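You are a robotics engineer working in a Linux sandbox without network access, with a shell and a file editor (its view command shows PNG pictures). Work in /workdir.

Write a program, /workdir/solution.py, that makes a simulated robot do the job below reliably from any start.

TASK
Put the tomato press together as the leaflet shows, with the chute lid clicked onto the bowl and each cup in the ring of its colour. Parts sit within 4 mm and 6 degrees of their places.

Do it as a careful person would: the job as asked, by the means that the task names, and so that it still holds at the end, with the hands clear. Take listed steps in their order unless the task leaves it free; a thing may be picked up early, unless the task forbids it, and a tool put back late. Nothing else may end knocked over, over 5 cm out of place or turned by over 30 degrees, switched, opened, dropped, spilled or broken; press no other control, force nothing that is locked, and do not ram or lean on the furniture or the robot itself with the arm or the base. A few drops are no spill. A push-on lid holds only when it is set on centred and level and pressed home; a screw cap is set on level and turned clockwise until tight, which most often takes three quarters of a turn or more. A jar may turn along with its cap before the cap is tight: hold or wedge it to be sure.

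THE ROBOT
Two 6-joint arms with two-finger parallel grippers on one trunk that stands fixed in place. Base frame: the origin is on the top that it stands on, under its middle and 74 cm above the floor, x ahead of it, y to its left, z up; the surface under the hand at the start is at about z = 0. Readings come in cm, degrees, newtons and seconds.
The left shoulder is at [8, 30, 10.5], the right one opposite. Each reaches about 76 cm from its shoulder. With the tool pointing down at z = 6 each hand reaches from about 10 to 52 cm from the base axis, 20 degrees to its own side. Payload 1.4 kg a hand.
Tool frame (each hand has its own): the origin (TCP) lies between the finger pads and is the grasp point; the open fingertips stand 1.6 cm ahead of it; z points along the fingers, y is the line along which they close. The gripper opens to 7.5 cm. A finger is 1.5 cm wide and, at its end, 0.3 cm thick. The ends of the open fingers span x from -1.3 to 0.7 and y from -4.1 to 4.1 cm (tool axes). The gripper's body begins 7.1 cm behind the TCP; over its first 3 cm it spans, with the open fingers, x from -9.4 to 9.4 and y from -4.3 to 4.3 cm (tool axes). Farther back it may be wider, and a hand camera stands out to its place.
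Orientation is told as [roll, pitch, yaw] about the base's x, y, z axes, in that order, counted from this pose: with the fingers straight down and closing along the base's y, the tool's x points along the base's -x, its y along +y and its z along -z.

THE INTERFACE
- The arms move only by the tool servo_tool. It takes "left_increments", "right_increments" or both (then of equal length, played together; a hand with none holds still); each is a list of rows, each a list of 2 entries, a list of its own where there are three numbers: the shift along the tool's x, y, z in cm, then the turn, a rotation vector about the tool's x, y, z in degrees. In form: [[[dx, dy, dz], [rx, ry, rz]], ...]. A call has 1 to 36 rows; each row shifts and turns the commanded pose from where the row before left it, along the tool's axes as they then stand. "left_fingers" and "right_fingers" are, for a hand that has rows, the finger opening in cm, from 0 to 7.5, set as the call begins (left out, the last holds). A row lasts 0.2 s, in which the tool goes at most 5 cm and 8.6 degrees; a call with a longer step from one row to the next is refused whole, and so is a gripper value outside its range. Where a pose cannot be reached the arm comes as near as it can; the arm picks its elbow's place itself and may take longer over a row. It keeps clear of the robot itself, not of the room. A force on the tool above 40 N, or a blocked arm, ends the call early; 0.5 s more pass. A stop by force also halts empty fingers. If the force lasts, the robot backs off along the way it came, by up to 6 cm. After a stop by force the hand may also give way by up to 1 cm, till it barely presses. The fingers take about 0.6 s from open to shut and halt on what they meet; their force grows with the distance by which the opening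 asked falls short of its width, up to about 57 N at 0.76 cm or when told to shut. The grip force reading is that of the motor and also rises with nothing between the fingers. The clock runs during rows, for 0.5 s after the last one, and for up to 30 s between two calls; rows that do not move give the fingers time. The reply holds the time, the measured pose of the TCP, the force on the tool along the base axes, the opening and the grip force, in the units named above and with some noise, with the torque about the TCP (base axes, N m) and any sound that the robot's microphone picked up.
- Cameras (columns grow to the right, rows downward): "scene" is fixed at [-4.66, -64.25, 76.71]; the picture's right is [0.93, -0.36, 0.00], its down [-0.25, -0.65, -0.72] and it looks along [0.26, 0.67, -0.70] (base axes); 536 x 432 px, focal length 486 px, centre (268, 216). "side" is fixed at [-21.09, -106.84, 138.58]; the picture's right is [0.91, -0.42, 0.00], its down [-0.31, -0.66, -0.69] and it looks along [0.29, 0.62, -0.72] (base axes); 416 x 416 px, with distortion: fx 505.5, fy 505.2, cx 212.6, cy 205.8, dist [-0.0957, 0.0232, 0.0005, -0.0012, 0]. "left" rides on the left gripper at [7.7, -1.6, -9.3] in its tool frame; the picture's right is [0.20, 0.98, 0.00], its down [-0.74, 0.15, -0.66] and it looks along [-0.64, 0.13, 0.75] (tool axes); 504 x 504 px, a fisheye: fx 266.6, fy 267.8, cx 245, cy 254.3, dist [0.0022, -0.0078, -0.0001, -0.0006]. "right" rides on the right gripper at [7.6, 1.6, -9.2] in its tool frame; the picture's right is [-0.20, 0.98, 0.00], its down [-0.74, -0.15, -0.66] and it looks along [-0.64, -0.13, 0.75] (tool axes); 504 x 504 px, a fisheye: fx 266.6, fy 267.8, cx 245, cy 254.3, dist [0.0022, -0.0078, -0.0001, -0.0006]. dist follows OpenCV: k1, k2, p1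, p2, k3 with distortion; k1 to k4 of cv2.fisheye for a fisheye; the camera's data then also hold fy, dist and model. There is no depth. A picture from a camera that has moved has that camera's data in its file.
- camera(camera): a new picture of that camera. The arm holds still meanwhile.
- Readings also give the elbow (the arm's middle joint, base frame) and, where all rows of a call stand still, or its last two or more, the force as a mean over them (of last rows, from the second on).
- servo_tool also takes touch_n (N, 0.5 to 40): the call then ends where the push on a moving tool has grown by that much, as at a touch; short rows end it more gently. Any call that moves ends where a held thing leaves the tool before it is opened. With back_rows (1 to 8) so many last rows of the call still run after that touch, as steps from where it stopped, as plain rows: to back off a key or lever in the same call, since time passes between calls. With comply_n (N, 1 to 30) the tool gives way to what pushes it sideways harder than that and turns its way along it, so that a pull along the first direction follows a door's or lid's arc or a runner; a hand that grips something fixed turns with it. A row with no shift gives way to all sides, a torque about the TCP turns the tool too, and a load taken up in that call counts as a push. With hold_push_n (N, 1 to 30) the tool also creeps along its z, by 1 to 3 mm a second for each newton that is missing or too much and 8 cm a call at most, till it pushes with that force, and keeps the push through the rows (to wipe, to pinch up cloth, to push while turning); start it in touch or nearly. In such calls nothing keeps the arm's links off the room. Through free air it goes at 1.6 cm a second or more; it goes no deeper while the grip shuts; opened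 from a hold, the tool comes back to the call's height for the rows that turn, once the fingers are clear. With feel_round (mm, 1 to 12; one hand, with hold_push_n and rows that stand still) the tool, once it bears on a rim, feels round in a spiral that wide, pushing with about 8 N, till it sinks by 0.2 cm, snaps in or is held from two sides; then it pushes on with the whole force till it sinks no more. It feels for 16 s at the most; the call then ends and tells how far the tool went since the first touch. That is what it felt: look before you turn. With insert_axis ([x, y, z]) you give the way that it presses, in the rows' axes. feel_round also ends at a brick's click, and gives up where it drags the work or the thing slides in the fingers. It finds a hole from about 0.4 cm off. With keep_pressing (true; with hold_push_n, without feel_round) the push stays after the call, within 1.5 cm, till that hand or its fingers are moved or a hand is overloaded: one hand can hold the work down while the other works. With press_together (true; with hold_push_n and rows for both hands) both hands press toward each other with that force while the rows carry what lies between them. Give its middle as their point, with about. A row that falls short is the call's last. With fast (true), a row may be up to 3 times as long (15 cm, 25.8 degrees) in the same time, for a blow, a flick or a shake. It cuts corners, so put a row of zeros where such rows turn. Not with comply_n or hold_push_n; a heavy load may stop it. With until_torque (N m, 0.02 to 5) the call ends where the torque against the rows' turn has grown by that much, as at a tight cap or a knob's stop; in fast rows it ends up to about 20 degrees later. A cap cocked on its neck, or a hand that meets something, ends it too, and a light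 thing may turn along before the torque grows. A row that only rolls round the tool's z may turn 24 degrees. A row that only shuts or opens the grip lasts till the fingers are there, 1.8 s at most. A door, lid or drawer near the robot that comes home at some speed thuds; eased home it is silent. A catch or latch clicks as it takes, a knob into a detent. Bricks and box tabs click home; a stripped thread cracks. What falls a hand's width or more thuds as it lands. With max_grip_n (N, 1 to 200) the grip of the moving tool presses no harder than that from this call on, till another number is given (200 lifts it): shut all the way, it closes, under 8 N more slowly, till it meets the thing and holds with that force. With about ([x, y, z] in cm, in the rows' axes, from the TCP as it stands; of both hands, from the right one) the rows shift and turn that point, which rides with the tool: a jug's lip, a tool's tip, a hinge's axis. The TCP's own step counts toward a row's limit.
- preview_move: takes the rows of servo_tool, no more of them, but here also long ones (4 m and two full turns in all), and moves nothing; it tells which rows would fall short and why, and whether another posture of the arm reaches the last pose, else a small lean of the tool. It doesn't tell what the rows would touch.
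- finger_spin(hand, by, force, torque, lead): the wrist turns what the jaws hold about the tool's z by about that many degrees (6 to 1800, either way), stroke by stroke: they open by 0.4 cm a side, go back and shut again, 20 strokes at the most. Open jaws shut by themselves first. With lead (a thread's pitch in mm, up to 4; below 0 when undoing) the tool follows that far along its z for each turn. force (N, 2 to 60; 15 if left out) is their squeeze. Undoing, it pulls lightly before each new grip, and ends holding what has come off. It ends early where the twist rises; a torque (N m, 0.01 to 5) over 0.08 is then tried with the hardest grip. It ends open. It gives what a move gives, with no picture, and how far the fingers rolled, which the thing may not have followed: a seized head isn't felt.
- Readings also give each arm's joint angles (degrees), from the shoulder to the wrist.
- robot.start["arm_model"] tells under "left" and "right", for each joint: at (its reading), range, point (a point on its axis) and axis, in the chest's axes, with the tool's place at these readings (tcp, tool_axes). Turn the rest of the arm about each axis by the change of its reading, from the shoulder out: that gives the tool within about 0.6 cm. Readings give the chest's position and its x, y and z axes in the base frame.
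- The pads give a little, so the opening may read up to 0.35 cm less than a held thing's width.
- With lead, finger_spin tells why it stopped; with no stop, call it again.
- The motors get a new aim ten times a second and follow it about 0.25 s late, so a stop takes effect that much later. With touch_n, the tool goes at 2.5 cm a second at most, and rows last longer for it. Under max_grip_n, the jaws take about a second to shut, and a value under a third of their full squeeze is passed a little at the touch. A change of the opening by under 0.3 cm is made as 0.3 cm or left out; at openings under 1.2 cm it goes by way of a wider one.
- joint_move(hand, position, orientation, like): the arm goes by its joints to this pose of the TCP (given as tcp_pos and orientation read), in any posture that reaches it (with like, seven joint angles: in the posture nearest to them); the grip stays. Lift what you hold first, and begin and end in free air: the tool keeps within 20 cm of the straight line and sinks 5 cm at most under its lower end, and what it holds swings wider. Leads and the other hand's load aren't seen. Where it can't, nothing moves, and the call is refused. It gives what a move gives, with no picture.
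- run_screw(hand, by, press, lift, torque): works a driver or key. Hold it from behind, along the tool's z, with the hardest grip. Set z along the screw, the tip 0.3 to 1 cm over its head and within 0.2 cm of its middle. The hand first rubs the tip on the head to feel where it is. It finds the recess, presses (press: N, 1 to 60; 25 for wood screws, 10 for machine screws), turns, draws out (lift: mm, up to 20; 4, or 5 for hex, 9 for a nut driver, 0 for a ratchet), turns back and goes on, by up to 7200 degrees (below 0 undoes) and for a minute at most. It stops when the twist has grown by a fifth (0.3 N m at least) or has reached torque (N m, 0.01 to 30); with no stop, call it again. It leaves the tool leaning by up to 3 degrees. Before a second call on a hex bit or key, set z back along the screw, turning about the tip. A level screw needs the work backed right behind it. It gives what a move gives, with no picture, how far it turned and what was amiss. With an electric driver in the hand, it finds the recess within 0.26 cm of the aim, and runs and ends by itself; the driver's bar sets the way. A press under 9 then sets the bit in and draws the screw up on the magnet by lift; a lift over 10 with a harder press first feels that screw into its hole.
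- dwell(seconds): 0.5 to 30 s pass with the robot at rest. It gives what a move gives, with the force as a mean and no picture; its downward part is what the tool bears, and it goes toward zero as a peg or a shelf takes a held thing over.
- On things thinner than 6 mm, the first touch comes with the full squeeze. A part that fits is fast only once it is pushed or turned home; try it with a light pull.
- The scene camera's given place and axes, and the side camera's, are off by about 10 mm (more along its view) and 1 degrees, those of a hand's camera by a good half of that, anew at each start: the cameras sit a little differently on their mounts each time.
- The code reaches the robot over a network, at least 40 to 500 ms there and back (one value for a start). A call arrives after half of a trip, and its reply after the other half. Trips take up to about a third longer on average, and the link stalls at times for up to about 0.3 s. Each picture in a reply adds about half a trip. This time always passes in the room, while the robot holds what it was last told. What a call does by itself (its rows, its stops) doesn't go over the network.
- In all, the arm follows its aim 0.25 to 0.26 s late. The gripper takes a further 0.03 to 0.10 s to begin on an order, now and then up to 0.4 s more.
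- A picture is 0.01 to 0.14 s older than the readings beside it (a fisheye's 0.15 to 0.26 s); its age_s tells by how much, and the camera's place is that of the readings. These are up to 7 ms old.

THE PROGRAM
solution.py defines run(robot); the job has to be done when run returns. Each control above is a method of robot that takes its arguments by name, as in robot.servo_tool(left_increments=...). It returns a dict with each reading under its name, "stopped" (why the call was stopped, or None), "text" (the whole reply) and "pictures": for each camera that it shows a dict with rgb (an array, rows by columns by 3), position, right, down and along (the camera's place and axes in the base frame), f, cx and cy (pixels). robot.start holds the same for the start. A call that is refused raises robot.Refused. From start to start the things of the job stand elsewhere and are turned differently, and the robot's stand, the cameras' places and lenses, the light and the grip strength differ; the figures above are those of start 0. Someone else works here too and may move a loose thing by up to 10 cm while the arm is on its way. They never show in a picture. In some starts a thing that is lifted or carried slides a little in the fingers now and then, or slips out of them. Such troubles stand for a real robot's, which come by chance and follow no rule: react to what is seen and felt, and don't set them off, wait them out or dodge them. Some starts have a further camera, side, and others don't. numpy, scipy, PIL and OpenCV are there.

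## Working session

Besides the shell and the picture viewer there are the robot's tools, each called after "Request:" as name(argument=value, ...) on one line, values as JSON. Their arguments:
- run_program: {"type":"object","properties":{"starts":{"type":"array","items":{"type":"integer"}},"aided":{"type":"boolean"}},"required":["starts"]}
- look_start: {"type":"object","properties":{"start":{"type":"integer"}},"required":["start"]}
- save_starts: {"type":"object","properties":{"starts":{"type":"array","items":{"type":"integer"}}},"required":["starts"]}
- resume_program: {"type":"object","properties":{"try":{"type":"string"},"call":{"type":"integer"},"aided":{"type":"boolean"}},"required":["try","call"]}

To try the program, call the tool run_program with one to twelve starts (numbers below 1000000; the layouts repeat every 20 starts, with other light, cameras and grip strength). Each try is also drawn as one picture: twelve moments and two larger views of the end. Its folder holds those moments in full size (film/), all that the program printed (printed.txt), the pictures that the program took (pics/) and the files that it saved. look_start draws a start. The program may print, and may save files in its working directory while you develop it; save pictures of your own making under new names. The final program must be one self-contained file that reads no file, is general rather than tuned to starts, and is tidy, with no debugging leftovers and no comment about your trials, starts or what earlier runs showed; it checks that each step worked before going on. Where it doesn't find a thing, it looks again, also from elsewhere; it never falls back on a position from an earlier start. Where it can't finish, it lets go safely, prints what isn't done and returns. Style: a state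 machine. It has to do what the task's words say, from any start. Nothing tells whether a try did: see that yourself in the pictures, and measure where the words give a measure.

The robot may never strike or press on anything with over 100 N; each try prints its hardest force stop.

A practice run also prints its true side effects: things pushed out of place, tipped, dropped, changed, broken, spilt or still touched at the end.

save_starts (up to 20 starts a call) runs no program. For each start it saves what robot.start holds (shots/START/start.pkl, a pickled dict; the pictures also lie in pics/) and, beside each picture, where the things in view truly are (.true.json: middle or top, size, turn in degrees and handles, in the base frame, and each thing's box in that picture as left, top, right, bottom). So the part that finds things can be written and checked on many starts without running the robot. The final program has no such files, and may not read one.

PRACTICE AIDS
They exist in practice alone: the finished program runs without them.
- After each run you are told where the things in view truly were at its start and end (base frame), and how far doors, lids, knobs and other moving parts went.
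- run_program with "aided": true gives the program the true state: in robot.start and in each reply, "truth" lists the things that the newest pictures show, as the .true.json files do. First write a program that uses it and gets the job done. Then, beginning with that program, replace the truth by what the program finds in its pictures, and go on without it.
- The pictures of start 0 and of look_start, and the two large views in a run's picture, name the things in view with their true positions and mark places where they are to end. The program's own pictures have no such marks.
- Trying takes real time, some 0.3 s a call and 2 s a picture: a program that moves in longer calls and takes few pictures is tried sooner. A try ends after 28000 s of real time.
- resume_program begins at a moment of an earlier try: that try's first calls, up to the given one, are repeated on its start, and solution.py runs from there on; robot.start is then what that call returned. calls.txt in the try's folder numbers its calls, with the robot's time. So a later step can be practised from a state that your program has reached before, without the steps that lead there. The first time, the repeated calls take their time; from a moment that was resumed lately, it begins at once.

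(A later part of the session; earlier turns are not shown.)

Request:
run_program(starts=[6,8,9,11,12,13,14,15,17,18,19,25], aided=true)

```text
start 6: the program ran to its end; ended at 610 s after 245 calls; force stops 0; side effects: none; picture: runs/015_start6/film.png
truly, at the start (base frame, cm): tomato press base middle [32.5, 18.6, 7.5], turned -88.0 degrees; green skin cup middle [26.5, -1.2, 3.9], turned -86.0 degrees; red sauce cup middle [27.7, -19.9, 3.9], turned -116.0 degrees; press bowl middle [37.6, 55.9, 3.5], turned -86.0 degrees; shaft seal middle [29.8, 43.4, 1.0], turned -175.0 degrees; wiper cage middle [39.4, 40.4, 3.6], turned -86.0 degrees; sieve basket middle [22.6, 56.5, 4.2], turned -86.0 degrees; press auger middle [6.9, -10.8, 3.7], turned 139.0 degrees; feed funnel middle [41.9, -22.4, 2.2], turned -157.0 degrees; tomato pusher middle [23.2, 46.2, 4.4], turned -86.0 degrees; chute lid middle [41.9, -2.8, 4.7], turned -86.0 degrees; green drying tray middle [31.9, 48.3, 0.6], turned -86.0 degrees; white drying tray middle [35.6, -10.6, 0.6], turned -86.0 degrees
truly, at the end (base frame, cm): tomato press base middle [32.5, 18.6, 7.5], turned -88.0 degrees; green skin cup middle [26.0, 24.1, 4.0], turned -60.0 degrees; red sauce cup middle [26.3, 12.7, 4.0], turned -125.0 degrees; press bowl middle [35.0, 18.8, 13.1], turned -89.0 degrees; shaft seal middle [35.4, 18.8, 11.1], turned 177.0 degrees; wiper cage middle [35.5, 18.7, 13.7], turned -148.0 degrees; sieve basket middle [35.5, 18.8, 14.3], turned -152.0 degrees; press auger middle [35.5, 18.8, 15.6], turned -147.0 degrees; feed funnel middle [35.5, 18.9, 24.5], turned -144.0 degrees; tomato pusher middle [35.6, 18.9, 23.7], turned 141.0 degrees; chute lid middle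 [35.5, 18.8, 19.7], turned -60.0 degrees; green drying tray middle [31.9, 48.3, 0.6], turned -86.0 degrees; white drying tray middle [35.6, -10.6, 0.6], turned -86.0 degrees; press leaflet middle [60.4, 20.5, 13.3], turned -86.0 degrees
bowl: the arm was stopped: stopped in row 8 (left hand): the held thing left the tool; the commanded pose is now the measured one
bowl: it isn't in the fingers
funnel: it isn't where it was
The press is put together.

start 8: the program ran to its end; ended at 539 s after 235 calls; force stops 0; side effects: none; picture: runs/015_start8/film.png
truly, at the start (base frame, cm): tomato press base middle [33.2, 18.8, 7.5], turned -86.0 degrees; green skin cup middle [25.9, -7.4, 3.9], turned 85.0 degrees; red sauce cup middle [30.6, -19.0, 3.9], turned 130.0 degrees; press bowl middle [35.8, 56.2, 3.5], turned -92.0 degrees; shaft seal middle [19.0, 40.7, 1.0], turned -38.0 degrees; wiper cage middle [36.2, 40.6, 3.6], turned -92.0 degrees; sieve basket middle [19.4, 60.5, 4.2], turned -51.0 degrees; press auger middle [10.6, -11.3, 3.7], turned -142.0 degrees; feed funnel middle [46.0, -21.7, 2.2], turned 152.0 degrees; tomato pusher middle [20.6, 47.8, 4.4], turned -92.0 degrees; chute lid middle [39.2, -4.6, 4.7], turned 149.0 degrees; press leaflet middle [59.8, 26.9, 13.3], turned -87.0 degrees; white drying tray middle [35.6, -10.6, 0.6], turned -86.0 degrees; green drying tray middle [29.4, 49.2, 0.6], turned -92.0 degrees
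truly, at the end (base frame, cm): tomato press base middle [33.2, 18.8, 7.5], turned -86.0 degrees; green skin cup middle [26.5, 24.1, 4.0], turned 116.0 degrees; red sauce cup middle [27.2, 12.8, 4.0], turned 141.0 degrees; press bowl middle [35.8, 19.0, 13.1], turned -87.0 degrees; shaft seal middle [36.2, 19.0, 11.1], turned -44.0 degrees; wiper cage middle [36.3, 19.0, 13.7], turned -147.0 degrees; sieve basket middle [36.1, 19.0, 14.3], turned -179.0 degrees; press auger middle [36.2, 19.0, 15.6], turned -86.0 degrees; feed funnel middle [36.2, 19.1, 24.5], turned 159.0 degrees; tomato pusher middle [36.3, 19.1, 23.7], turned 133.0 degrees; chute lid middle [36.3, 19.0, 19.7], turned 169.0 degrees; green drying tray middle [29.4, 49.2, 0.6], turned -92.0 degrees; white drying tray middle [35.6, -10.6, 0.6], turned -86.0 degrees; press leaflet middle [59.8, 26.9, 13.3], turned -87.0 degrees
The press is put together.

start 9: the program ran to its end; ended at 791 s after 346 calls; force stops 0; side effects: none; picture: runs/015_start9/film.png
truly, at the start (base frame, cm): tomato press base middle [33.2, 8.8, 7.5], turned -86.0 degrees; green skin cup middle [27.5, -10.7, 3.9], turned 22.0 degrees; red sauce cup middle [25.9, -20.6, 3.9], turned -90.0 degrees; press bowl middle [36.2, 46.1, 3.5], turned -85.0 degrees; shaft seal middle [25.7, 27.3, 1.0], turned 31.0 degrees; wiper cage middle [38.4, 30.6, 3.6], turned -85.0 degrees; sieve basket middle [20.9, 48.5, 4.2], turned -16.0 degrees; press auger middle [23.4, -31.9, 4.1], turned -58.0 degrees; feed funnel middle [36.2, -30.3, 2.2], turned 87.0 degrees; tomato pusher middle [22.0, 36.0, 4.4], turned -85.0 degrees; chute lid middle [41.2, -13.2, 4.7], turned -90.0 degrees; white drying tray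 middle [34.4, -20.6, 0.6], turned -90.0 degrees; green drying tray middle [30.7, 38.4, 0.6], turned -85.0 degrees; press leaflet middle [60.4, 10.5, 13.3], turned -86.0 degrees
truly, at the end (base frame, cm): tomato press base middle [33.2, 8.8, 7.5], turned -86.0 degrees; green skin cup middle [26.3, 14.2, 4.0], turned 26.0 degrees; red sauce cup middle [27.3, 2.6, 4.0], turned -84.0 degrees; press bowl middle [35.7, 8.9, 13.1], turned -86.0 degrees; shaft seal middle [36.1, 9.0, 11.1], turned 31.0 degrees; wiper cage middle [36.1, 9.0, 13.7], turned -87.0 degrees; sieve basket middle [36.1, 8.9, 14.3], turned -156.0 degrees; press auger middle [36.2, 8.9, 15.6], turned -25.0 degrees; feed funnel middle [36.0, 9.0, 24.5], turned 110.0 degrees; tomato pusher middle [36.0, 9.0, 23.7], turned 150.0 degrees; chute lid middle [36.1, 8.9, 19.7], turned -83.0 degrees; green drying tray middle [30.7, 38.4, 0.6], turned -85.0 degrees; white drying tray middle [34.4, -20.6, 0.6], turned -90.0 degrees; press leaflet middle [60.4, 10.5, 13.3], turned -86.0 degrees
seal: it doesn't sit right
seal: the arm was stopped: stopped in row 9 (left hand): the held thing left the tool; the commanded pose is now the measured one
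seal: it doesn't go onto its seat
seal: it doesn't go onto its seat
seal: it doesn't go onto its seat
seal: it doesn't go onto its seat
seal: it doesn't go onto its seat
seal: it doesn't go onto its seat
seal: it left the fingers over its seat
cage: it isn't where it was
The press is put together.

start 11: the program ran to its end; ended at 579 s after 233 calls; force stops 0; side effects: none; picture: runs/015_start11/film.png
truly, at the start (base frame, cm): tomato press base middle [31.8, 8.9, 7.5], turned -88.0 degrees; green skin cup middle [24.1, -12.7, 3.9], turned -88.0 degrees; red sauce cup middle [24.5, -22.7, 3.9], turned -88.0 degrees; press bowl middle [37.3, 46.1, 3.5], turned -88.0 degrees; shaft seal middle [27.8, 28.1, 1.0], turned -178.0 degrees; wiper cage middle [38.7, 30.5, 3.6], turned -88.0 degrees; sieve basket middle [22.3, 47.2, 4.2], turned -88.0 degrees; press auger middle [28.4, -34.7, 4.1], turned 31.0 degrees; feed funnel middle [43.5, -33.2, 2.2], turned -50.0 degrees; tomato pusher middle [20.3, 36.7, 4.4], turned 81.0 degrees; chute lid middle [39.5, -14.7, 4.7], turned -88.0 degrees; white drying tray middle [33.0, -22.3, 0.6], turned -88.0 degrees; green drying tray middle [31.4, 38.7, 0.6], turned -88.0 degrees; press leaflet middle [60.6, 4.1, 13.3], turned -86.0 degrees
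truly, at the end (base frame, cm): tomato press base middle [31.8, 8.9, 7.5], turned -88.0 degrees; green skin cup middle [25.2, 14.4, 4.0], turned -74.0 degrees; red sauce cup middle [25.6, 3.0, 4.0], turned -106.0 degrees; press bowl middle [34.4, 9.0, 13.1], turned -88.0 degrees; shaft seal middle [34.8, 9.1, 11.1], turned 164.0 degrees; wiper cage middle [34.9, 8.9, 13.7], turned -88.0 degrees; sieve basket middle [34.8, 9.2, 14.3], turned 138.0 degrees; press auger middle [34.8, 9.1, 15.6], turned 33.0 degrees; feed funnel middle [34.8, 9.0, 24.5], turned 45.0 degrees; tomato pusher middle [34.8, 9.1, 23.7], turned 47.0 degrees; chute lid middle [34.9, 9.0, 19.7], turned -68.0 degrees; white drying tray middle [33.0, -22.3, 0.6], turned -88.0 degrees; green drying tray middle [31.4, 38.7, 0.6], turned -88.0 degrees
The press is put together.

start 12: the program ran to its end; ended at 566 s after 248 calls; force stops 0; side effects: none; picture: runs/015_start12/film.png
truly, at the start (base frame, cm): tomato press base middle [27.0, 18.9, 7.5], turned -87.0 degrees; green skin cup middle [29.2, -3.6, 3.9], turned -137.0 degrees; red sauce cup middle [31.8, -15.5, 3.9], turned -77.0 degrees; press bowl middle [37.6, 55.9, 3.5], turned -86.0 degrees; shaft seal middle [23.9, 40.0, 1.0], turned 170.0 degrees; wiper cage middle [35.4, 40.8, 3.6], turned -23.0 degrees; sieve basket middle [22.6, 56.5, 4.2], turned -86.0 degrees; press auger middle [29.5, -24.5, 4.1], turned -82.0 degrees; feed funnel middle [46.2, -23.6, 2.2], turned -5.0 degrees; tomato pusher middle [21.1, 47.5, 4.4], turned -78.0 degrees; chute lid middle [42.6, -7.3, 4.7], turned 5.0 degrees; white drying tray middle [36.6, -13.4, 0.6], turned -82.0 degrees; press leaflet middle [60.4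, 20.6, 13.3], turned -86.0 degrees; green drying tray middle [31.9, 48.3, 0.6], turned -86.0 degrees
truly, at the end (base frame, cm): tomato press base middle [27.0, 18.9, 7.5], turned -87.0 degrees; green skin cup middle [20.3, 24.3, 4.0], turned -136.0 degrees; red sauce cup middle [20.9, 13.0, 4.0], turned -71.0 degrees; press bowl middle [29.7, 19.0, 13.1], turned -87.0 degrees; shaft seal middle [30.0, 19.1, 11.1], turned 140.0 degrees; wiper cage middle [30.1, 19.0, 13.7], turned -88.0 degrees; sieve basket middle [29.8, 19.2, 14.3], turned -178.0 degrees; press auger middle [30.0, 19.1, 15.6], turned -87.0 degrees; feed funnel middle [30.1, 19.0, 24.5], turned 104.0 degrees; tomato pusher middle [30.0, 19.1, 23.7], turned 133.0 degrees; chute lid middle [30.1, 19.1, 19.7], turned 5.0 degrees; green drying tray middle [31.9, 48.3, 0.6], turned -86.0 degrees; white drying tray middle [36.6, -13.4, 0.6], turned -82.0 degrees; press leaflet middle [60.4, 20.6, 13.3], turned -86.0 degrees
The press is put together.

start 13: the program ran to its end; ended at 606 s after 238 calls; force stops 0; side effects: none; picture: runs/015_start13/film.png
truly, at the start (base frame, cm): tomato press base middle [32.0, 8.5, 7.5], turned -87.0 degrees; green skin cup middle [24.1, -13.2, 3.9], turned -81.0 degrees; red sauce cup middle [25.7, -23.1, 3.9], turned -81.0 degrees; press bowl middle [36.4, 48.3, 3.5], turned -87.0 degrees; shaft seal middle [22.4, 30.3, 1.0], turned -87.0 degrees; wiper cage middle [33.2, 30.8, 3.6], turned -123.0 degrees; sieve basket middle [21.0, 52.0, 4.2], turned -2.0 degrees; press auger middle [25.1, -35.5, 4.1], turned -171.0 degrees; feed funnel middle [38.6, -28.3, 2.2], turned -65.0 degrees; tomato pusher middle [20.3, 37.6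, 4.4], turned 137.0 degrees; chute lid middle [39.7, -13.4, 4.7], turned -81.0 degrees; white drying tray middle [34.1, -21.8, 0.6], turned -81.0 degrees; green drying tray middle [30.7, 40.8, 0.6], turned -87.0 degrees; press leaflet middle [60.1, 15.8, 13.3], turned -90.0 degrees
truly, at the end (base frame, cm): tomato press base middle [32.0, 8.5, 7.5], turned -87.0 degrees; green skin cup middle [25.3, 14.0, 4.0], turned -65.0 degrees; red sauce cup middle [26.0, 2.5, 4.0], turned -93.0 degrees; press bowl middle [34.5, 8.6, 13.1], turned -87.0 degrees; shaft seal middle [34.9, 8.6, 11.1], turned -43.0 degrees; wiper cage middle [35.0, 8.6, 13.7], turned -88.0 degrees; sieve basket middle [34.9, 8.6, 14.3], turned -131.0 degrees; press auger middle [35.1, 8.6, 15.6], turned -28.0 degrees; feed funnel middle [35.0, 8.6, 24.5], turned -58.0 degrees; tomato pusher middle [34.9, 8.7, 23.7], turned 110.0 degrees; chute lid middle [34.9, 8.6, 19.7], turned -74.0 degrees; white drying tray middle [34.1, -21.8, 0.6], turned -81.0 degrees; green drying tray middle [30.7, 40.8, 0.6], turned -87.0 degrees
The press is put together.

start 14: the program ran to its end; ended at 571 s after 224 calls; force stops 0; side effects: none; picture: runs/015_start14/film.png
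truly, at the start (base frame, cm): tomato press base middle [33.9, -21.2, 7.5], turned -87.0 degrees; green skin cup middle [24.7, -45.6, 3.9], turned -76.0 degrees; red sauce cup middle [30.1, -64.8, 3.9], turned -64.0 degrees; press bowl middle [38.1, 16.4, 3.5], turned -89.0 degrees; shaft seal middle [28.6, 0.2, 1.0], turned 30.0 degrees; wiper cage middle [39.2, 0.8, 3.6], turned -89.0 degrees; sieve basket middle [23.1, 17.8, 4.2], turned -89.0 degrees; press auger middle [7.4, -59.5, 3.7], turned 38.0 degrees; feed funnel middle [41.9, -57.5, 2.2], turned -83.0 degrees; tomato pusher middle [19.8, 7.6, 4.4], turned 166.0 degrees; chute lid middle [40.1, -44.5, 4.7], turned -76.0 degrees; white drying tray middle [35.3, -53.3, 0.6], turned -76.0 degrees; green drying tray middle [32.1, 9.1, 0.6], turned -89.0 degrees
truly, at the end (base frame, cm): tomato press base middle [33.9, -21.2, 7.5], turned -87.0 degrees; green skin cup middle [27.2, -15.8, 4.0], turned 0.0 degrees; red sauce cup middle [27.8, -27.2, 4.0], turned 23.0 degrees; press bowl middle [36.6, -21.1, 13.1], turned -88.0 degrees; shaft seal middle [36.9, -21.0, 11.1], turned 40.0 degrees; wiper cage middle [37.1, -21.0, 13.7], turned -88.0 degrees; sieve basket middle [36.9, -21.1, 14.3], turned -155.0 degrees; press auger middle [37.0, -21.1, 15.6], turned -147.0 degrees; feed funnel middle [37.0, -21.0, 24.5], turned -24.0 degrees; tomato pusher middle [37.0, -21.1, 23.7], turned 108.0 degrees; chute lid middle [37.0, -21.0, 19.7], turned -33.0 degrees; white drying tray middle [35.3, -53.3, 0.6], turned -76.0 degrees; green drying tray middle [32.1, 9.1, 0.6], turned -89.0 degrees; press leaflet middle [59.4, -20.3, 13.3], turned -91.0 degrees
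The press is put together.

start 15: the program ran to its end; ended at 524 s after 227 calls; force stops 0; side effects: none; picture: runs/015_start15/film.png
truly, at the start (base frame, cm): tomato press base middle [33.2, 18.8, 7.5], turned -86.0 degrees; green skin cup middle [25.7, -1.4, 3.9], turned -141.0 degrees; red sauce cup middle [17.9, -15.3, 3.5], turned 68.0 degrees; press bowl middle [37.2, 57.0, 3.5], turned -86.0 degrees; shaft seal middle [23.4, 36.0, 1.0], turned -50.0 degrees; wiper cage middle [41.2, 40.6, 3.6], turned 173.0 degrees; sieve basket middle [22.1, 57.6, 4.2], turned -86.0 degrees; press auger middle [28.7, -16.2, 4.1], turned 75.0 degrees; feed funnel middle [40.0, -21.2, 2.2], turned -92.0 degrees; tomato pusher middle [24.6, 46.7, 4.4], turned -84.0 degrees; chute lid middle [42.5, -3.4, 4.7], turned -82.0 degrees; white drying tray middle [36.8, -11.7, 0.6], turned -82.0 degrees; press leaflet middle [60.4, 20.5, 13.3], turned -86.0 degrees; green drying tray middle [31.5, 49.4, 0.6], turned -86.0 degrees
truly, at the end (base frame, cm): tomato press base middle [33.2, 18.8, 7.5], turned -86.0 degrees; green skin cup middle [26.5, 24.2, 4.0], turned -108.0 degrees; red sauce cup middle [27.3, 12.6, 4.0], turned 124.0 degrees; press bowl middle [35.7, 19.1, 13.1], turned -87.0 degrees; shaft seal middle [36.2, 19.1, 11.1], turned -4.0 degrees; wiper cage middle [36.2, 19.0, 13.7], turned 154.0 degrees; sieve basket middle [36.2, 19.2, 14.3], turned -175.0 degrees; press auger middle [36.3, 19.0, 15.6], turned 94.0 degrees; feed funnel middle [36.2, 19.1, 24.5], turned -70.0 degrees; tomato pusher middle [36.1, 19.1, 23.7], turned 146.0 degrees; chute lid middle [36.1, 19.1, 19.7], turned -66.0 degrees; green drying tray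 middle [31.5, 49.4, 0.6], turned -86.0 degrees; press leaflet middle [60.4, 20.5, 13.3], turned -86.0 degrees; white drying tray middle [36.8, -11.7, 0.6], turned -82.0 degrees
The press is put together.

start 17: the program ran to its end; ended at 575 s after 238 calls; force stops 0; side effects: none; picture: runs/015_start17/film.png
truly, at the start (base frame, cm): tomato press base middle [35.4, 13.9, 7.5], turned -89.0 degrees; green skin cup middle [26.0, -4.6, 3.9], turned 27.0 degrees; red sauce cup middle [26.5, -22.7, 3.9], turned 179.0 degrees; press bowl middle [37.9, 52.4, 3.5], turned -84.0 degrees; shaft seal middle [28.6, 30.3, 1.0], turned -107.0 degrees; wiper cage middle [39.4, 35.4, 3.6], turned -86.0 degrees; sieve basket middle [20.8, 53.7, 4.2], turned -26.0 degrees; press auger middle [17.5, -20.9, 3.7], turned -87.0 degrees; feed funnel middle [41.2, -24.2, 2.2], turned -137.0 degrees; tomato pusher middle [23.2, 41.2, 4.4], turned -86.0 degrees; chute lid middle [41.9, -7.8, 4.7], turned -86.0 degrees; white drying tray middle [35.6, -15.6, 0.6], turned -86.0 degrees; green drying tray middle [31.9, 43.3, 0.6], turned -86.0 degrees; press leaflet middle [60.6, 16.1, 13.3], turned -87.0 degrees
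truly, at the end (base frame, cm): tomato press base middle [35.4, 13.9, 7.5], turned -89.0 degrees; green skin cup middle [28.9, 19.5, 4.0], turned 64.0 degrees; red sauce cup middle [29.2, 8.1, 4.0], turned 169.0 degrees; press bowl middle [37.9, 13.9, 13.1], turned -89.0 degrees; shaft seal middle [38.4, 13.9, 11.1], turned -34.0 degrees; wiper cage middle [38.4, 13.9, 13.7], turned -150.0 degrees; sieve basket middle [38.5, 13.8, 14.3], turned -145.0 degrees; press auger middle [38.5, 14.0, 15.6], turned -28.0 degrees; feed funnel middle [38.3, 14.0, 24.5], turned -115.0 degrees; tomato pusher middle [38.3, 14.0, 23.7], turned 136.0 degrees; chute lid middle [38.4, 13.9, 19.7], turned -76.0 degrees; green drying tray middle [31.9, 43.3, 0.6], turned -86.0 degrees; white drying tray middle [35.6, -15.6, 0.6], turned -86.0 degrees; press leaflet middle [60.6, 16.1, 13.3], turned -87.0 degrees
The press is put together.

start 18: the program ran to its end; ended at 620 s after 283 calls; force stops 0; side effects: none; picture: runs/015_start18/film.png
truly, at the start (base frame, cm): tomato press base middle [33.3, 18.6, 7.5], turned -87.0 degrees; green skin cup middle [26.9, -1.4, 3.9], turned -104.0 degrees; red sauce cup middle [27.0, -13.2, 3.9], turned -85.0 degrees; press bowl middle [35.3, 55.8, 3.5], turned -8.0 degrees; shaft seal middle [22.2, 38.0, 1.0], turned -88.0 degrees; wiper cage middle [32.8, 39.8, 3.6], turned 101.0 degrees; sieve basket middle [21.6, 56.8, 4.2], turned -88.0 degrees; press auger middle [8.7, -9.0, 3.7], turned -107.0 degrees; feed funnel middle [40.9, -23.1, 2.2], turned -162.0 degrees; tomato pusher middle [21.9, 46.4, 4.4], turned -88.0 degrees; chute lid middle [41.6, -4.4, 4.7], turned -85.0 degrees; green drying tray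 middle [30.7, 48.3, 0.6], turned -88.0 degrees; white drying tray middle [35.5, -12.4, 0.6], turned -85.0 degrees
truly, at the end (base frame, cm): tomato press base middle [33.3, 18.6, 7.5], turned -87.0 degrees; green skin cup middle [26.7, 24.0, 4.0], turned -80.0 degrees; red sauce cup middle [27.1, 12.6, 4.0], turned -93.0 degrees; press bowl middle [35.8, 18.8, 13.1], turned -87.0 degrees; shaft seal middle [36.3, 18.7, 11.1], turned -88.0 degrees; wiper cage middle [36.3, 18.7, 13.7], turned 92.0 degrees; sieve basket middle [36.2, 18.8, 14.3], turned 164.0 degrees; press auger middle [36.3, 18.7, 15.6], turned -27.0 degrees; feed funnel middle [36.3, 18.9, 24.5], turned -140.0 degrees; tomato pusher middle [36.2, 19.0, 23.7], turned 134.0 degrees; chute lid middle [36.3, 18.8, 19.7], turned -67.0 degrees; green drying tray middle [30.7, 48.3, 0.6], turned -88.0 degrees; white drying tray middle [35.5, -12.4, 0.6], turned -85.0 degrees; press leaflet middle [58.6, 30.6, 13.3], turned -87.0 degrees
seal: the fingers met it
seal: it left the fingers over its seat
seal: the arm was stopped: out of reach
seal: it isn't where it was
The press is put together.

start 19: the program ran to its end; ended at 587 s after 244 calls; force stops 0; side effects: none; picture: runs/015_start19/film.png
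truly, at the start (base frame, cm): tomato press base middle [33.2, 8.8, 7.5], turned -86.0 degrees; green skin cup middle [26.2, -15.4, 3.9], turned -83.0 degrees; red sauce cup middle [30.4, -30.6, 3.9], turned 72.0 degrees; press bowl middle [37.6, 45.9, 3.5], turned -86.0 degrees; shaft seal middle [28.4, 25.3, 1.0], turned -175.0 degrees; wiper cage middle [39.4, 30.4, 3.6], turned -86.0 degrees; sieve basket middle [21.3, 49.1, 4.2], turned -111.0 degrees; press auger middle [16.2, -27.7, 3.7], turned -110.0 degrees; feed funnel middle [43.6, -31.1, 2.2], turned -83.0 degrees; tomato pusher middle [23.2, 36.2, 4.4], turned -86.0 degrees; chute lid middle [41.7, -16.0, 4.7], turned -83.0 degrees; white drying tray middle [35.9, -24.2, 0.6], turned -83.0 degrees; green drying tray middle [31.9, 38.3, 0.6], turned -86.0 degrees; press leaflet middle [59.3, 8.9, 13.3], turned -90.0 degrees
truly, at the end (base frame, cm): tomato press base middle [33.2, 8.8, 7.5], turned -86.0 degrees; green skin cup middle [26.5, 14.2, 4.0], turned -70.0 degrees; red sauce cup middle [27.1, 2.7, 4.0], turned 94.0 degrees; press bowl middle [35.9, 8.9, 13.1], turned -87.0 degrees; shaft seal middle [36.2, 9.0, 11.1], turned -101.0 degrees; wiper cage middle [36.3, 8.9, 13.7], turned -147.0 degrees; sieve basket middle [36.2, 9.1, 14.3], turned 118.0 degrees; press auger middle [36.2, 9.0, 15.6], turned -25.0 degrees; feed funnel middle [36.3, 9.0, 24.5], turned -80.0 degrees; tomato pusher middle [36.3, 8.9, 23.7], turned -111.0 degrees; chute lid middle [36.3, 9.0, 19.7], turned -66.0 degrees; white drying tray middle [35.9, -24.2, 0.6], turned -83.0 degrees; green drying tray middle [31.9, 38.3, 0.6], turned -86.0 degrees
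seal: it left the fingers over its seat
seal: it isn't to be seen on its seat
The press is put together.

start 25: the program ran to its end; ended at 589 s after 263 calls; force stops 0; side effects: none; picture: runs/015_start25/film.png
truly, at the start (base frame, cm): tomato press base middle [32.3, 14.0, 7.5], turned -86.0 degrees; green skin cup middle [24.0, -11.4, 3.9], turned 67.0 degrees; red sauce cup middle [31.8, -29.9, 3.9], turned -170.0 degrees; press bowl middle [37.6, 50.9, 3.5], turned -86.0 degrees; shaft seal middle [22.1, 34.8, 1.0], turned -175.0 degrees; wiper cage middle [39.4, 35.4, 3.6], turned -86.0 degrees; sieve basket middle [22.6, 51.5, 4.2], turned -86.0 degrees; press auger middle [16.4, -24.1, 3.7], turned 120.0 degrees; feed funnel middle [47.4, -27.6, 2.2], turned -85.0 degrees; tomato pusher middle [23.2, 41.2, 4.4], turned -86.0 degrees; chute lid middle [41.4, -9.6, 4.7], turned -84.0 degrees; white drying tray middle [35.3, -17.6, 0.6], turned -84.0 degrees; green drying tray middle [31.9, 43.3, 0.6], turned -86.0 degrees; press leaflet middle [60.5, 16.1, 13.3], turned -91.0 degrees
truly, at the end (base frame, cm): tomato press base middle [32.3, 14.0, 7.5], turned -86.0 degrees; green skin cup middle [25.6, 19.2, 4.0], turned 93.0 degrees; red sauce cup middle [26.2, 7.8, 4.0], turned -139.0 degrees; press bowl middle [34.9, 14.1, 13.1], turned -86.0 degrees; shaft seal middle [35.3, 14.1, 11.1], turned 123.0 degrees; wiper cage middle [35.5, 14.0, 13.7], turned -145.0 degrees; sieve basket middle [35.3, 14.1, 14.3], turned 136.0 degrees; press auger middle [35.3, 14.2, 15.6], turned 155.0 degrees; feed funnel middle [35.4, 14.1, 24.5], turned 7.0 degrees; tomato pusher middle [35.4, 14.1, 23.7], turned 133.0 degrees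; chute lid middle [35.4, 14.1, 19.7], turned -67.0 degrees; green drying tray middle [31.9, 43.3, 0.6], turned -86.0 degrees; white drying tray middle [35.3, -17.6, 0.6], turned -84.0 degrees; press leaflet middle [60.5, 16.1, 13.3], turned -91.0 degrees
seal: no grip takes it from where it is to its seat
auger: the arm was stopped: out of reach
auger: the arm was stopped: out of reach
The press is put together.
```

```bash
cd /workdir && ls && wc -l src/*.py && cat dev/build.py && cat dev/stub.py && ls runs 2>/dev/null | tail -5; ls -d */ 
```

```text
dev
out
pics
runs
shots
solution.py
src
start0
   96 src/a_geom.py
  250 src/b_shapes.py
  206 src/c_vision.py
   84 src/d_parts.py
   98 src/e_kin.py
  153 src/f_belief.py
  241 src/g_scene.py
  142 src/h_arm.py
  267 src/i_plan.py
  435 src/j_job.py
 1972 total
import glob,sys
doc='''"""Puts the tomato press together with two soft arms and their hand cameras.

The things are found by fitting the edges of their models to the pictures. One Kalman filter takes all the fits in,
and so also learns where the tools truly are. A state machine (Job) then takes the leaflet's steps in turn: it chooses
an arm and a grip, takes the part, centres it over its seat by sight, lowers it by feel, and checks how it sits.
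"""
'''
parts=[open(f).read().strip('\n') for f in sorted(glob.glob('/workdir/src/*.py'))]
out=doc+'\n'+'\n\n\n'.join(parts)+'\n'
open(sys.argv[1] if len(sys.argv)>1 else '/workdir/out/final.py','w').write(out)
print(len(out.split('\n')),'lines')
import os
os.environ['OMP_NUM_THREADS']=os.environ['OPENBLAS_NUM_THREADS']='1'
exec(open('/workdir/dev/harness.py').read())
015_start19
015_start25
015_start6
015_start8
015_start9
dev/
out/
pics/
runs/
shots/
src/
start0/
```

```bash
cd /workdir && cat src/j_job.py
```

```text
# ---------------------------------------------------------------- the job, as a state machine

LOOKOUTS = [(name, tucked(swing)) for name, swing in
            (("left", 15), ("right", 15), ("left", 60), ("right", 60), ("right", -35), ("left", -35))]
LOOKOUTS += [(name, np.array([swing, -2.0, 80, 84, 90, 0])) for name in SIDES for swing in (-20, 15, 50)]
IN_HAND = sigmas(0.15, 0.15, 0.15, 2, 2, 2)
SLID = sigmas(0.5, 0.5, 0.6, 7, 7, 7)
NUDGED = sigmas(1.2, 1.2, 0.05, 0.1, 0.1, 8)
TURNED = sigmas(0, 0, 0, 0, 0, 15)
SET_DOWN = sigmas(0.15, 0.15, 0.3, 1.5, 1.5, 2)
JOSTLED = sigmas(0.04, 0.04, 0.01, 0.1, 0.1, 0.3)
MOVED_AT_MOST = 14
LIGHT_PUSH = 3
CLICK_PUSHES = (12, 17, 22, 27, 32)
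FEELING = [(radius, 0) for radius in (0.1, 0.2, 0.3, 0.4)] + [(0.15, s * k) for k in (0.7, 1.4, 2.1, 2.8) for s in (1, -1)]
PATIENCE = 14


class Job:
    """Each state is a method that returns the next one."""

    def __init__(self, robot):
        self.robot, belief = robot, Belief()
        self.scene = Scene(belief)
        self.arms = {name: Arm(robot, name, belief) for name in SIDES}
        self.arm, self.view, self.plan = self.arms["right"], None, None
        self.todo, self.done, self.undone = [], [], []
        self.lookouts, self.shunned, self.setbacks = list(LOOKOUTS), [], 0

    def run(self, state):
        while state is not None:
            try:
                state = state()
            except Stopped as why:
                state = self.setback(f"the arm was stopped: {why}", self.recover)

    # What the states share

    @property
    def step(self):
        return self.todo[0]

    @property
    def part(self):
        return self.scene.things[self.step.part]

    @property
    def hold(self):
        return self.plan.hold

    @property
    def holding(self):
        return bool(self.todo) and self.part.holder is self.arm

    def setback(self, what, state):
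        """Goes on with that state, unless this step has gone wrong too often."""
        print(f"{self.step.part}: {what}" if self.todo else what)
        self.setbacks += 1
        if self.setbacks > PATIENCE + 4:
            return self.report
        return self.give_up if self.setbacks == PATIENCE else state

    def other(self, arm):
        return next(other for other in self.arms.values() if other is not arm)

    def parked(self, arm):
        """The arm waits swung outward, and the more so where the things show that the table goes on."""
        edge = max(apply(t.world, t.points)[:, 1].dot(arm.side).max() for t in self.scene.known())
        return tucked(-80 if edge > 51 else -35)

    def room(self, arm):
        """What the arm has to keep clear of once the other one is parked."""
        return Room(self.scene, arm, self.other(arm), self.parked(self.other(arm)))

    def take_arm(self, arm):
        """Parks the other arm, and works on with this one."""
        self.arm = self.other(arm)
        if np.abs(self.arm.q - self.parked(self.arm)).max() > 3:
            self.go(self.parked(self.arm))
        self.arm = arm

    def go(self, posture, opening=None):
        arm, other = self.arm, self.other(self.arm)
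        room, width = Room(self.scene, arm, other, other.q), max(arm.width, opening or 0)
        way = room.route(posture, width, 2.0) or room.route(posture, width, 1.0)
        if way is None:
            raise Stopped("there is no clear way")
        arm.travel(way, fingers=opening)

    def look(self, watched=None, doubt=None, reach=28):
        """Takes a picture and follows the things near the hand in it; tells whether the watched one is there."""
        scene, arm = self.scene, self.arm
        self.view, missed = arm.look(), []
        seen = None if watched is None else scene.follow(arm, self.view, watched, doubt)
        for thing in scene.known():
            near = norm((thing.world - arm.world)[:3, 3]) < reach and (thing.name not in TRAYS or reach > 50)
            if near and thing is not watched and scene.follow(arm, self.view, thing) is False:
                missed.append(thing)
        for thing in missed:
            if thing.holder is None and thing.name not in TRAYS:
                scene.find(arm, self.view, thing, MOVED_AT_MOST)
        return seen

    def look_better(self, thing, doubt):
        """Looks at a thing from that posture close by which shows most of it."""
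        arm, here, room = self.arm, self.arm.q, self.room(self.arm)
        postures, shown = np.array(room.detours(here, (-6, -3, 0, 5))), []
        postures = postures[room.gaps(postures, arm.width).min(1) > 1.5]
        for arm.q in postures:
            M, blockers = inv(arm.camera) @ thing.world, self.scene.blockers(arm, thing)
            shown.append(Outline(self.view, thing.solids, M, blockers).weight.sum())
        arm.q = here
        if shown:
            self.go(postures[np.argmax(shown)])
        return self.look(thing, doubt)

    def over_seat(self, height, x=0.0, y=0.0, turn=0.0):
        """The tool's pose that holds the part upright at this height over its seat."""
        over = pose(rot_z(self.plan.turn + turn), (x, y, height))
        return seat_of(self.scene, self.step) @ over @ inv(self.part.pose)

    def off_seat(self, step):
        """The pose of a step's part in the axes of its seat."""
        return inv(seat_of(self.scene, step)) @ self.scene.things[step.part].world

    def height(self):
        return self.off_seat(self.step)[2, 3]

    def seated(self, step):
        off = self.off_seat(step)
        turn = abs(wrap(heading(off[:, 0]) * 360 / step.period)) * step.period / 360
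        return norm(off[:2, 3]) < 0.4 and abs(off[2, 3]) < 0.45 and tilt_of(off) < 5 and turn < 5.5

    def clicked(self):
        return "snap" in self.arm.heard or "click" in self.arm.heard

    def still_there(self):
        """Takes a picture of the part where it stands, and finds its turn anew; tells whether it is there."""
        if self.part.features:
            self.scene.doubt(self.part, TURNED)
        return self.look(self.part, NUDGED if self.part.holder is None else SLID)

    def still_held(self):
        """Takes a picture; tells whether it and the fingers' opening show the part in the hand."""
        seen = self.look(self.part, SLID)
        slid = norm((self.part.pose @ self.plan.grip)[:3, 3])
        if self.hold.shut:
            return seen is not False and slid < 1.2
        return 0.3 * self.hold.width < self.arm.width < self.hold.width + 0.8

    # The states

    def rise(self):
        """Both hands rise from the table."""
        for arm in self.arms.values():
            self.scene.fit_fingers(arm, View(self.robot.start["pictures"][arm.name]))
            tool, across = forward(arm.side, arm.q), rot_z(-arm.side * arm.q[0])[:, 1]
            lifted = pose(rot(-15 * across) @ tool[:3, :3], tool[:3, 3] + 7 * UP)
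            arm.travel([inverse(arm.side, lifted), tucked(arm.q[0])])
            arm.align_aim(tucked(15))
        return self.survey

    def survey(self):
        """Looks over the table from one lookout after another, until every thing is found."""
        scene, trays_too = self.scene, len(LOOKOUTS) - len(self.lookouts) < 4
        missing = [thing for thing in scene.things.values() if thing.pose is None]
        if not self.lookouts or not any(trays_too or thing.name not in TRAYS for thing in missing):
            return self.begin
        name, posture = self.lookouts.pop(0)
        self.arm = self.arms[name]
        if self.other(self.arm).q[0] > 30 or self.other(self.arm).q[1] > -20:
            self.other(self.arm).travel([tucked(15)])
        self.arm.travel([posture])
        self.view = self.arm.look()
        scene.fit_fingers(self.arm, self.view)
        for thing in scene.known():
            scene.follow(self.arm, self.view, thing)
        for thing in missing:
            scene.find(self.arm, self.view, thing)
        return self.survey

    def begin(self):
        """Lays the steps out for the base as it was found."""
        self.todo, self.lookouts = leaflet_steps(math.copysign(1, self.scene.red_side)), None
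        if self.scene.base.pose is None:
            print("The base of the press was not found.")
            return self.report
        return self.choose

    def seek(self):
        """The part isn't where it was thought to be: looks for it from here, then from above."""
        part, scene = self.part, self.scene
        if part.pose is not None:
            if scene.find(self.arm, self.view, part, MOVED_AT_MOST):
                return self.choose
            self.go(tucked(self.arm.q[0]))
            part.pose = part.holder = None
            self.look(reach=60)
            if scene.find(self.arm, self.view, part):
                return self.choose
        for name, posture in sorted(LOOKOUTS, key=lambda lookout: lookout[0] != self.arm.name):
            self.take_arm(self.arms[name])
            self.go(posture)
            self.look(reach=60)
            if scene.find(self.arm, self.view, part):
                return self.choose
        print(f"The {part.name} was not found.")
        return self.give_up

    def choose(self):
        """Picks the arm and the grip for the next step."""
        if not self.todo:
            return self.finish
        if self.part.pose is None:
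            return self.seek
        self.plan = self.cheapest(self.step)
        if self.plan is None:
            return self.setback("no grip takes it from where it is to its seat", self.relay)
        self.take_arm(self.plan.arm)
        return self.reach

    def cheapest(self, step):
        """The best plan of either arm, among those for which there is a way to the part."""
        plans = [best_plan(self.room(arm), step, self.shunned) for arm in self.arms.values()]
        for plan in sorted((plan for plan in plans if plan), key=lambda plan: plan.cost):
            goal = plan.arm.posture_for(plan.before(self.part, STAND_OFF))
            if self.room(plan.arm).route(goal, plan.hold.width + plan.hold.gape, 1.0):
                return plan
        return None

    def relay(self):
        """Finds a place on a tray by way of which the part can get to its seat."""
        part, best = self.part, (np.inf, None)
        if self.step.aside:
            self.todo.pop(0)
        stands = part.pose, part.holder
        for place in free_places(self.scene, part, 5):
            aside = self.step.set_aside(self.scene.base, place, self.step.period)
            part.pose, part.holder = place, None
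            second = self.cheapest(self.step)
            part.pose, part.holder = stands
            first = second and self.cheapest(aside)
            if first and first.cost + second.cost < best[0]:
                best = first.cost + second.cost, aside
        if best[1] is None:
            return self.give_up
        self.todo.insert(0, best[1])
        return self.choose

    def reach(self):
        """Goes to the part, and sees from close by whether the grip still suits it."""
        arm, part = self.arm, self.part
        self.go(arm.posture_for(self.plan.before(part, STAND_OFF)), self.hold.width + self.hold.gape)
        seen = self.still_there()
        if seen is None:
            seen = self.look_better(part, SLID)
        if not seen:
            return self.setback("it isn't where it was", self.seek)
        step = dataclasses.replace(self.step, holds=[self.hold])
        self.plan = best_plan(self.room(arm), step, self.shunned, arm.world)
        if self.plan is None:
            return self.setback("this hand can't take it as it stands", self.choose)
        way = gap(arm.world, self.plan.before(part, STAND_OFF))
        if norm(way[:3]) > 2.5 or norm(way[3:]) > 15:
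            self.go(arm.posture_for(self.plan.before(part, STAND_OFF)))
        return self.grasp

    def grasp(self):
        """Lowers the fingers over the part, shuts them and lifts it."""
        step, arm, part, plan, hold = self.step, self.arm, self.part, self.plan, self.hold
        arm.glide(plan.before(part, 1.2), speed=1)
        if self.still_there() is False:
            return self.setback("it isn't where it was", self.seek)
        arm.settle(plan.before(part, 0.6), np.zeros(3), 0.15)
        arm.glide(plan.on(part), free=False)
        if norm((arm.world - plan.on(part))[:3, 3]) > 0.9:
            arm.glide(plan.before(part, STAND_OFF), free=False)
            self.shunned.append(plan.grip)
            return self.setback("the fingers met it", self.reach)
        arm.settle(plan.on(part), np.zeros(3), 0.12, tries=2)
        arm.set_fingers(hold.shut)
        nested = part.holder is not None
        self.scene.put(part, arm, part.world, IN_HAND)
        if hold.shut:
            part.squash(part.pose[1, :3], 1 - hold.shut / hold.width)
        arm.weight, arm.weight_at = step.weight, apply(part.pose, UP * part.height / 2)
        arm.glide(raised(arm.world, max(hover_height(self.scene, step) - self.height(), 2) if nested else 2),
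                  free=not nested)
        arm.heard = ""
        return self.carry if self.still_held() else self.lost

    def carry(self):
        """Takes the part to over its seat."""
        plan, planned = plan_as_held(self.room(self.arm), self.step, self.plan), self.part.pose
        if plan is None:
            return self.setback("as it is held, it can't be set on its seat", self.set_down)
        self.plan = plan
        self.go(self.arm.posture_for(self.over_seat(hover_height(self.scene, self.step))))
        if not self.still_held():
            return self.lost
        slid = gap(planned, self.part.pose)
        if norm(slid[:3]) > 0.8 or norm(slid[3:]) > 8:
            return self.setback("it slid in the fingers", self.carry)
        return self.enter

    def enter(self):
        """Brings the part to just over its narrow fit, looks once more, and centres it."""
        step, arm, foot = self.step, self.arm, self.part.pose[:3, 3]
        if self.height() > step.entry + 3.5:
            arm.settle(self.over_seat(hover_height(self.scene, step) - 1), foot, 0.3)
        arm.glide(self.over_seat(step.entry + 0.8), speed=0.8)
        if not self.still_held():
            return self.lost
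        arm.settle(self.over_seat(step.entry + 0.5), foot, 0.08)
        arm.heard = ""
        return self.lower

    def lower(self):
        """Lowers the part with a light push, first into its narrow fit and then down to its seat."""
        step, drop = self.step, self.plan.drop
        for goal in sorted({max(step.entry - 1.2, drop), drop}, reverse=True):
            for push in (0, LIGHT_PUSH):
                if self.height() > goal + (0.25 if push else 0.1):
                    self.arm.glide(self.over_seat(goal), speed=0.4, free=False, push=push)
            if self.height() > goal + 0.5:
                return self.feel
        return self.press if step.clicks else self.release

    def feel(self):
        """The part bears on a rim: under a light push it is led round and turned until it sinks."""
        height = self.height()
        for radius, turn in FEELING:
            if turn and not self.step.play:
                break
            self.arm.glide(*(self.over_seat(height - 0.3, *rot_z(a)[:2, 0] * radius, turn * self.step.play)
                             for a in np.linspace(0, 360, 8)), free=False, push=LIGHT_PUSH)
            if self.height() < height - 0.3:
                self.scene.belief.turn(self.part, -(turn + 0.6 * np.sign(turn)) * self.step.play, 2)
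                return self.lower
        self.arm.glide(self.over_seat(max(self.step.entry, height) + 1), free=False)
        return self.setback("it doesn't go onto its seat", self.enter)

    def press(self):
        """Pushes straight down, harder each time, until the part clicks."""
        arm, tool = self.arm, self.over_seat(0)
        for push in CLICK_PUSHES:
            if not self.clicked():
                arm.glide(tool, free=False, push=push)
        arm.glide(arm.world, free=False)
        if self.clicked():
            return self.release
        arm.glide(self.over_seat(self.step.entry + 1), free=False)
        return self.setback("it didn't click", self.enter)

    def release(self):
        """Opens the fingers and draws them off the part."""
        step, arm, part = self.step, self.arm, self.part
        away, turn = part.world[:3, :3] @ self.plan.away, heading(self.off_seat(step)[:, 0])
        arm.set_fingers(self.hold.width + 0.8)
        arm.weight = 0
        self.scene.put(part, None if step.aside else self.scene.base,
                       seat_of(self.scene, step) @ pose(rot_z(turn)), SET_DOWN)
        self.scene.doubt(self.scene.things[step.host], JOSTLED)
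        off = shift(*away * (self.hold.depth + 0.5)) @ arm.world
        arm.glide(off, raised(off, max(hover_height(self.scene, step) - self.hold.depth - 3, 1)), speed=0.8, free=False)
        return self.check

    def check(self):
        """Sees whether the part sits on its seat."""
        if not (self.look(self.part, SLID) or self.look_better(self.part, SLID)):
            return self.setback("it isn't to be seen on its seat", self.seek)
        if not self.step.aside:
            if not (self.clicked() if self.step.clicks else self.seated(self.step)):
                self.shunned.append(self.plan.grip)
                return self.setback("it doesn't sit right", self.choose)
            self.done.append(self.step)
            self.setbacks = 0
        self.todo.pop(0)
        self.shunned = []
        return self.choose

    def lost(self):
        """The part is not in the fingers: it has fallen onto its seat, or onto the table."""
        part, arm, off = self.part, self.arm, self.off_seat(self.step)
        if norm(off[:2, 3]) < 1.5:
            return self.setback("it left the fingers over its seat", self.release)
        x, y = part.world[:2, 3]
        self.scene.put(part, None, pose(rot_z(heading(part.world[:, 0])), (x, y, part.stands_at)), STANDING)
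        arm.weight = 0
        arm.set_fingers(self.hold.width + self.hold.gape)
        self.look()
        return self.setback("it isn't in the fingers", self.seek)

    def set_down(self):
        """Finds a free place on which the part can be set down as it is held."""
        if self.step.aside and len(self.todo) > 1 and self.todo[1].part == self.step.part:
            self.todo.pop(0)
        for place in free_places(self.scene, self.part, 8):
            aside = self.step.set_aside(self.scene.base, place)
            if plan_as_held(self.room(self.arm), aside, self.plan):
                self.todo.insert(0, aside)
                return self.carry
        return self.report

    def recover(self):
        """After a stop the hand rises a little, looks, and takes the step up again."""
        self.arm.glide(raised(self.arm.world, 1.5), free=False)
        if self.lookouts is not None:
            return self.survey
        if self.holding:
            return self.carry if self.still_held() else self.lost
        self.look()
        return self.choose

    def give_up(self):
        """Leaves the rest undone; a part that is held is set down first."""
        state = self.set_down() if self.holding else self.finish
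        kept = 1 if state == self.carry else 0
        self.todo, self.undone = self.todo[:kept], self.undone + self.todo[kept:]
        return state

    def finish(self):
        """Both hands go clear."""
        self.take_arm(self.arm)
        self.go(tucked(self.arm.q[0]))
        return self.report

    def report(self):
        left = [step.part for step in self.undone + self.todo if not step.aside]
        print("Not put in place: " + ", ".join(left) + "." if left else "The press is put together.")


def run(robot):
    job = Job(robot)
    job.run(job.rise)
```

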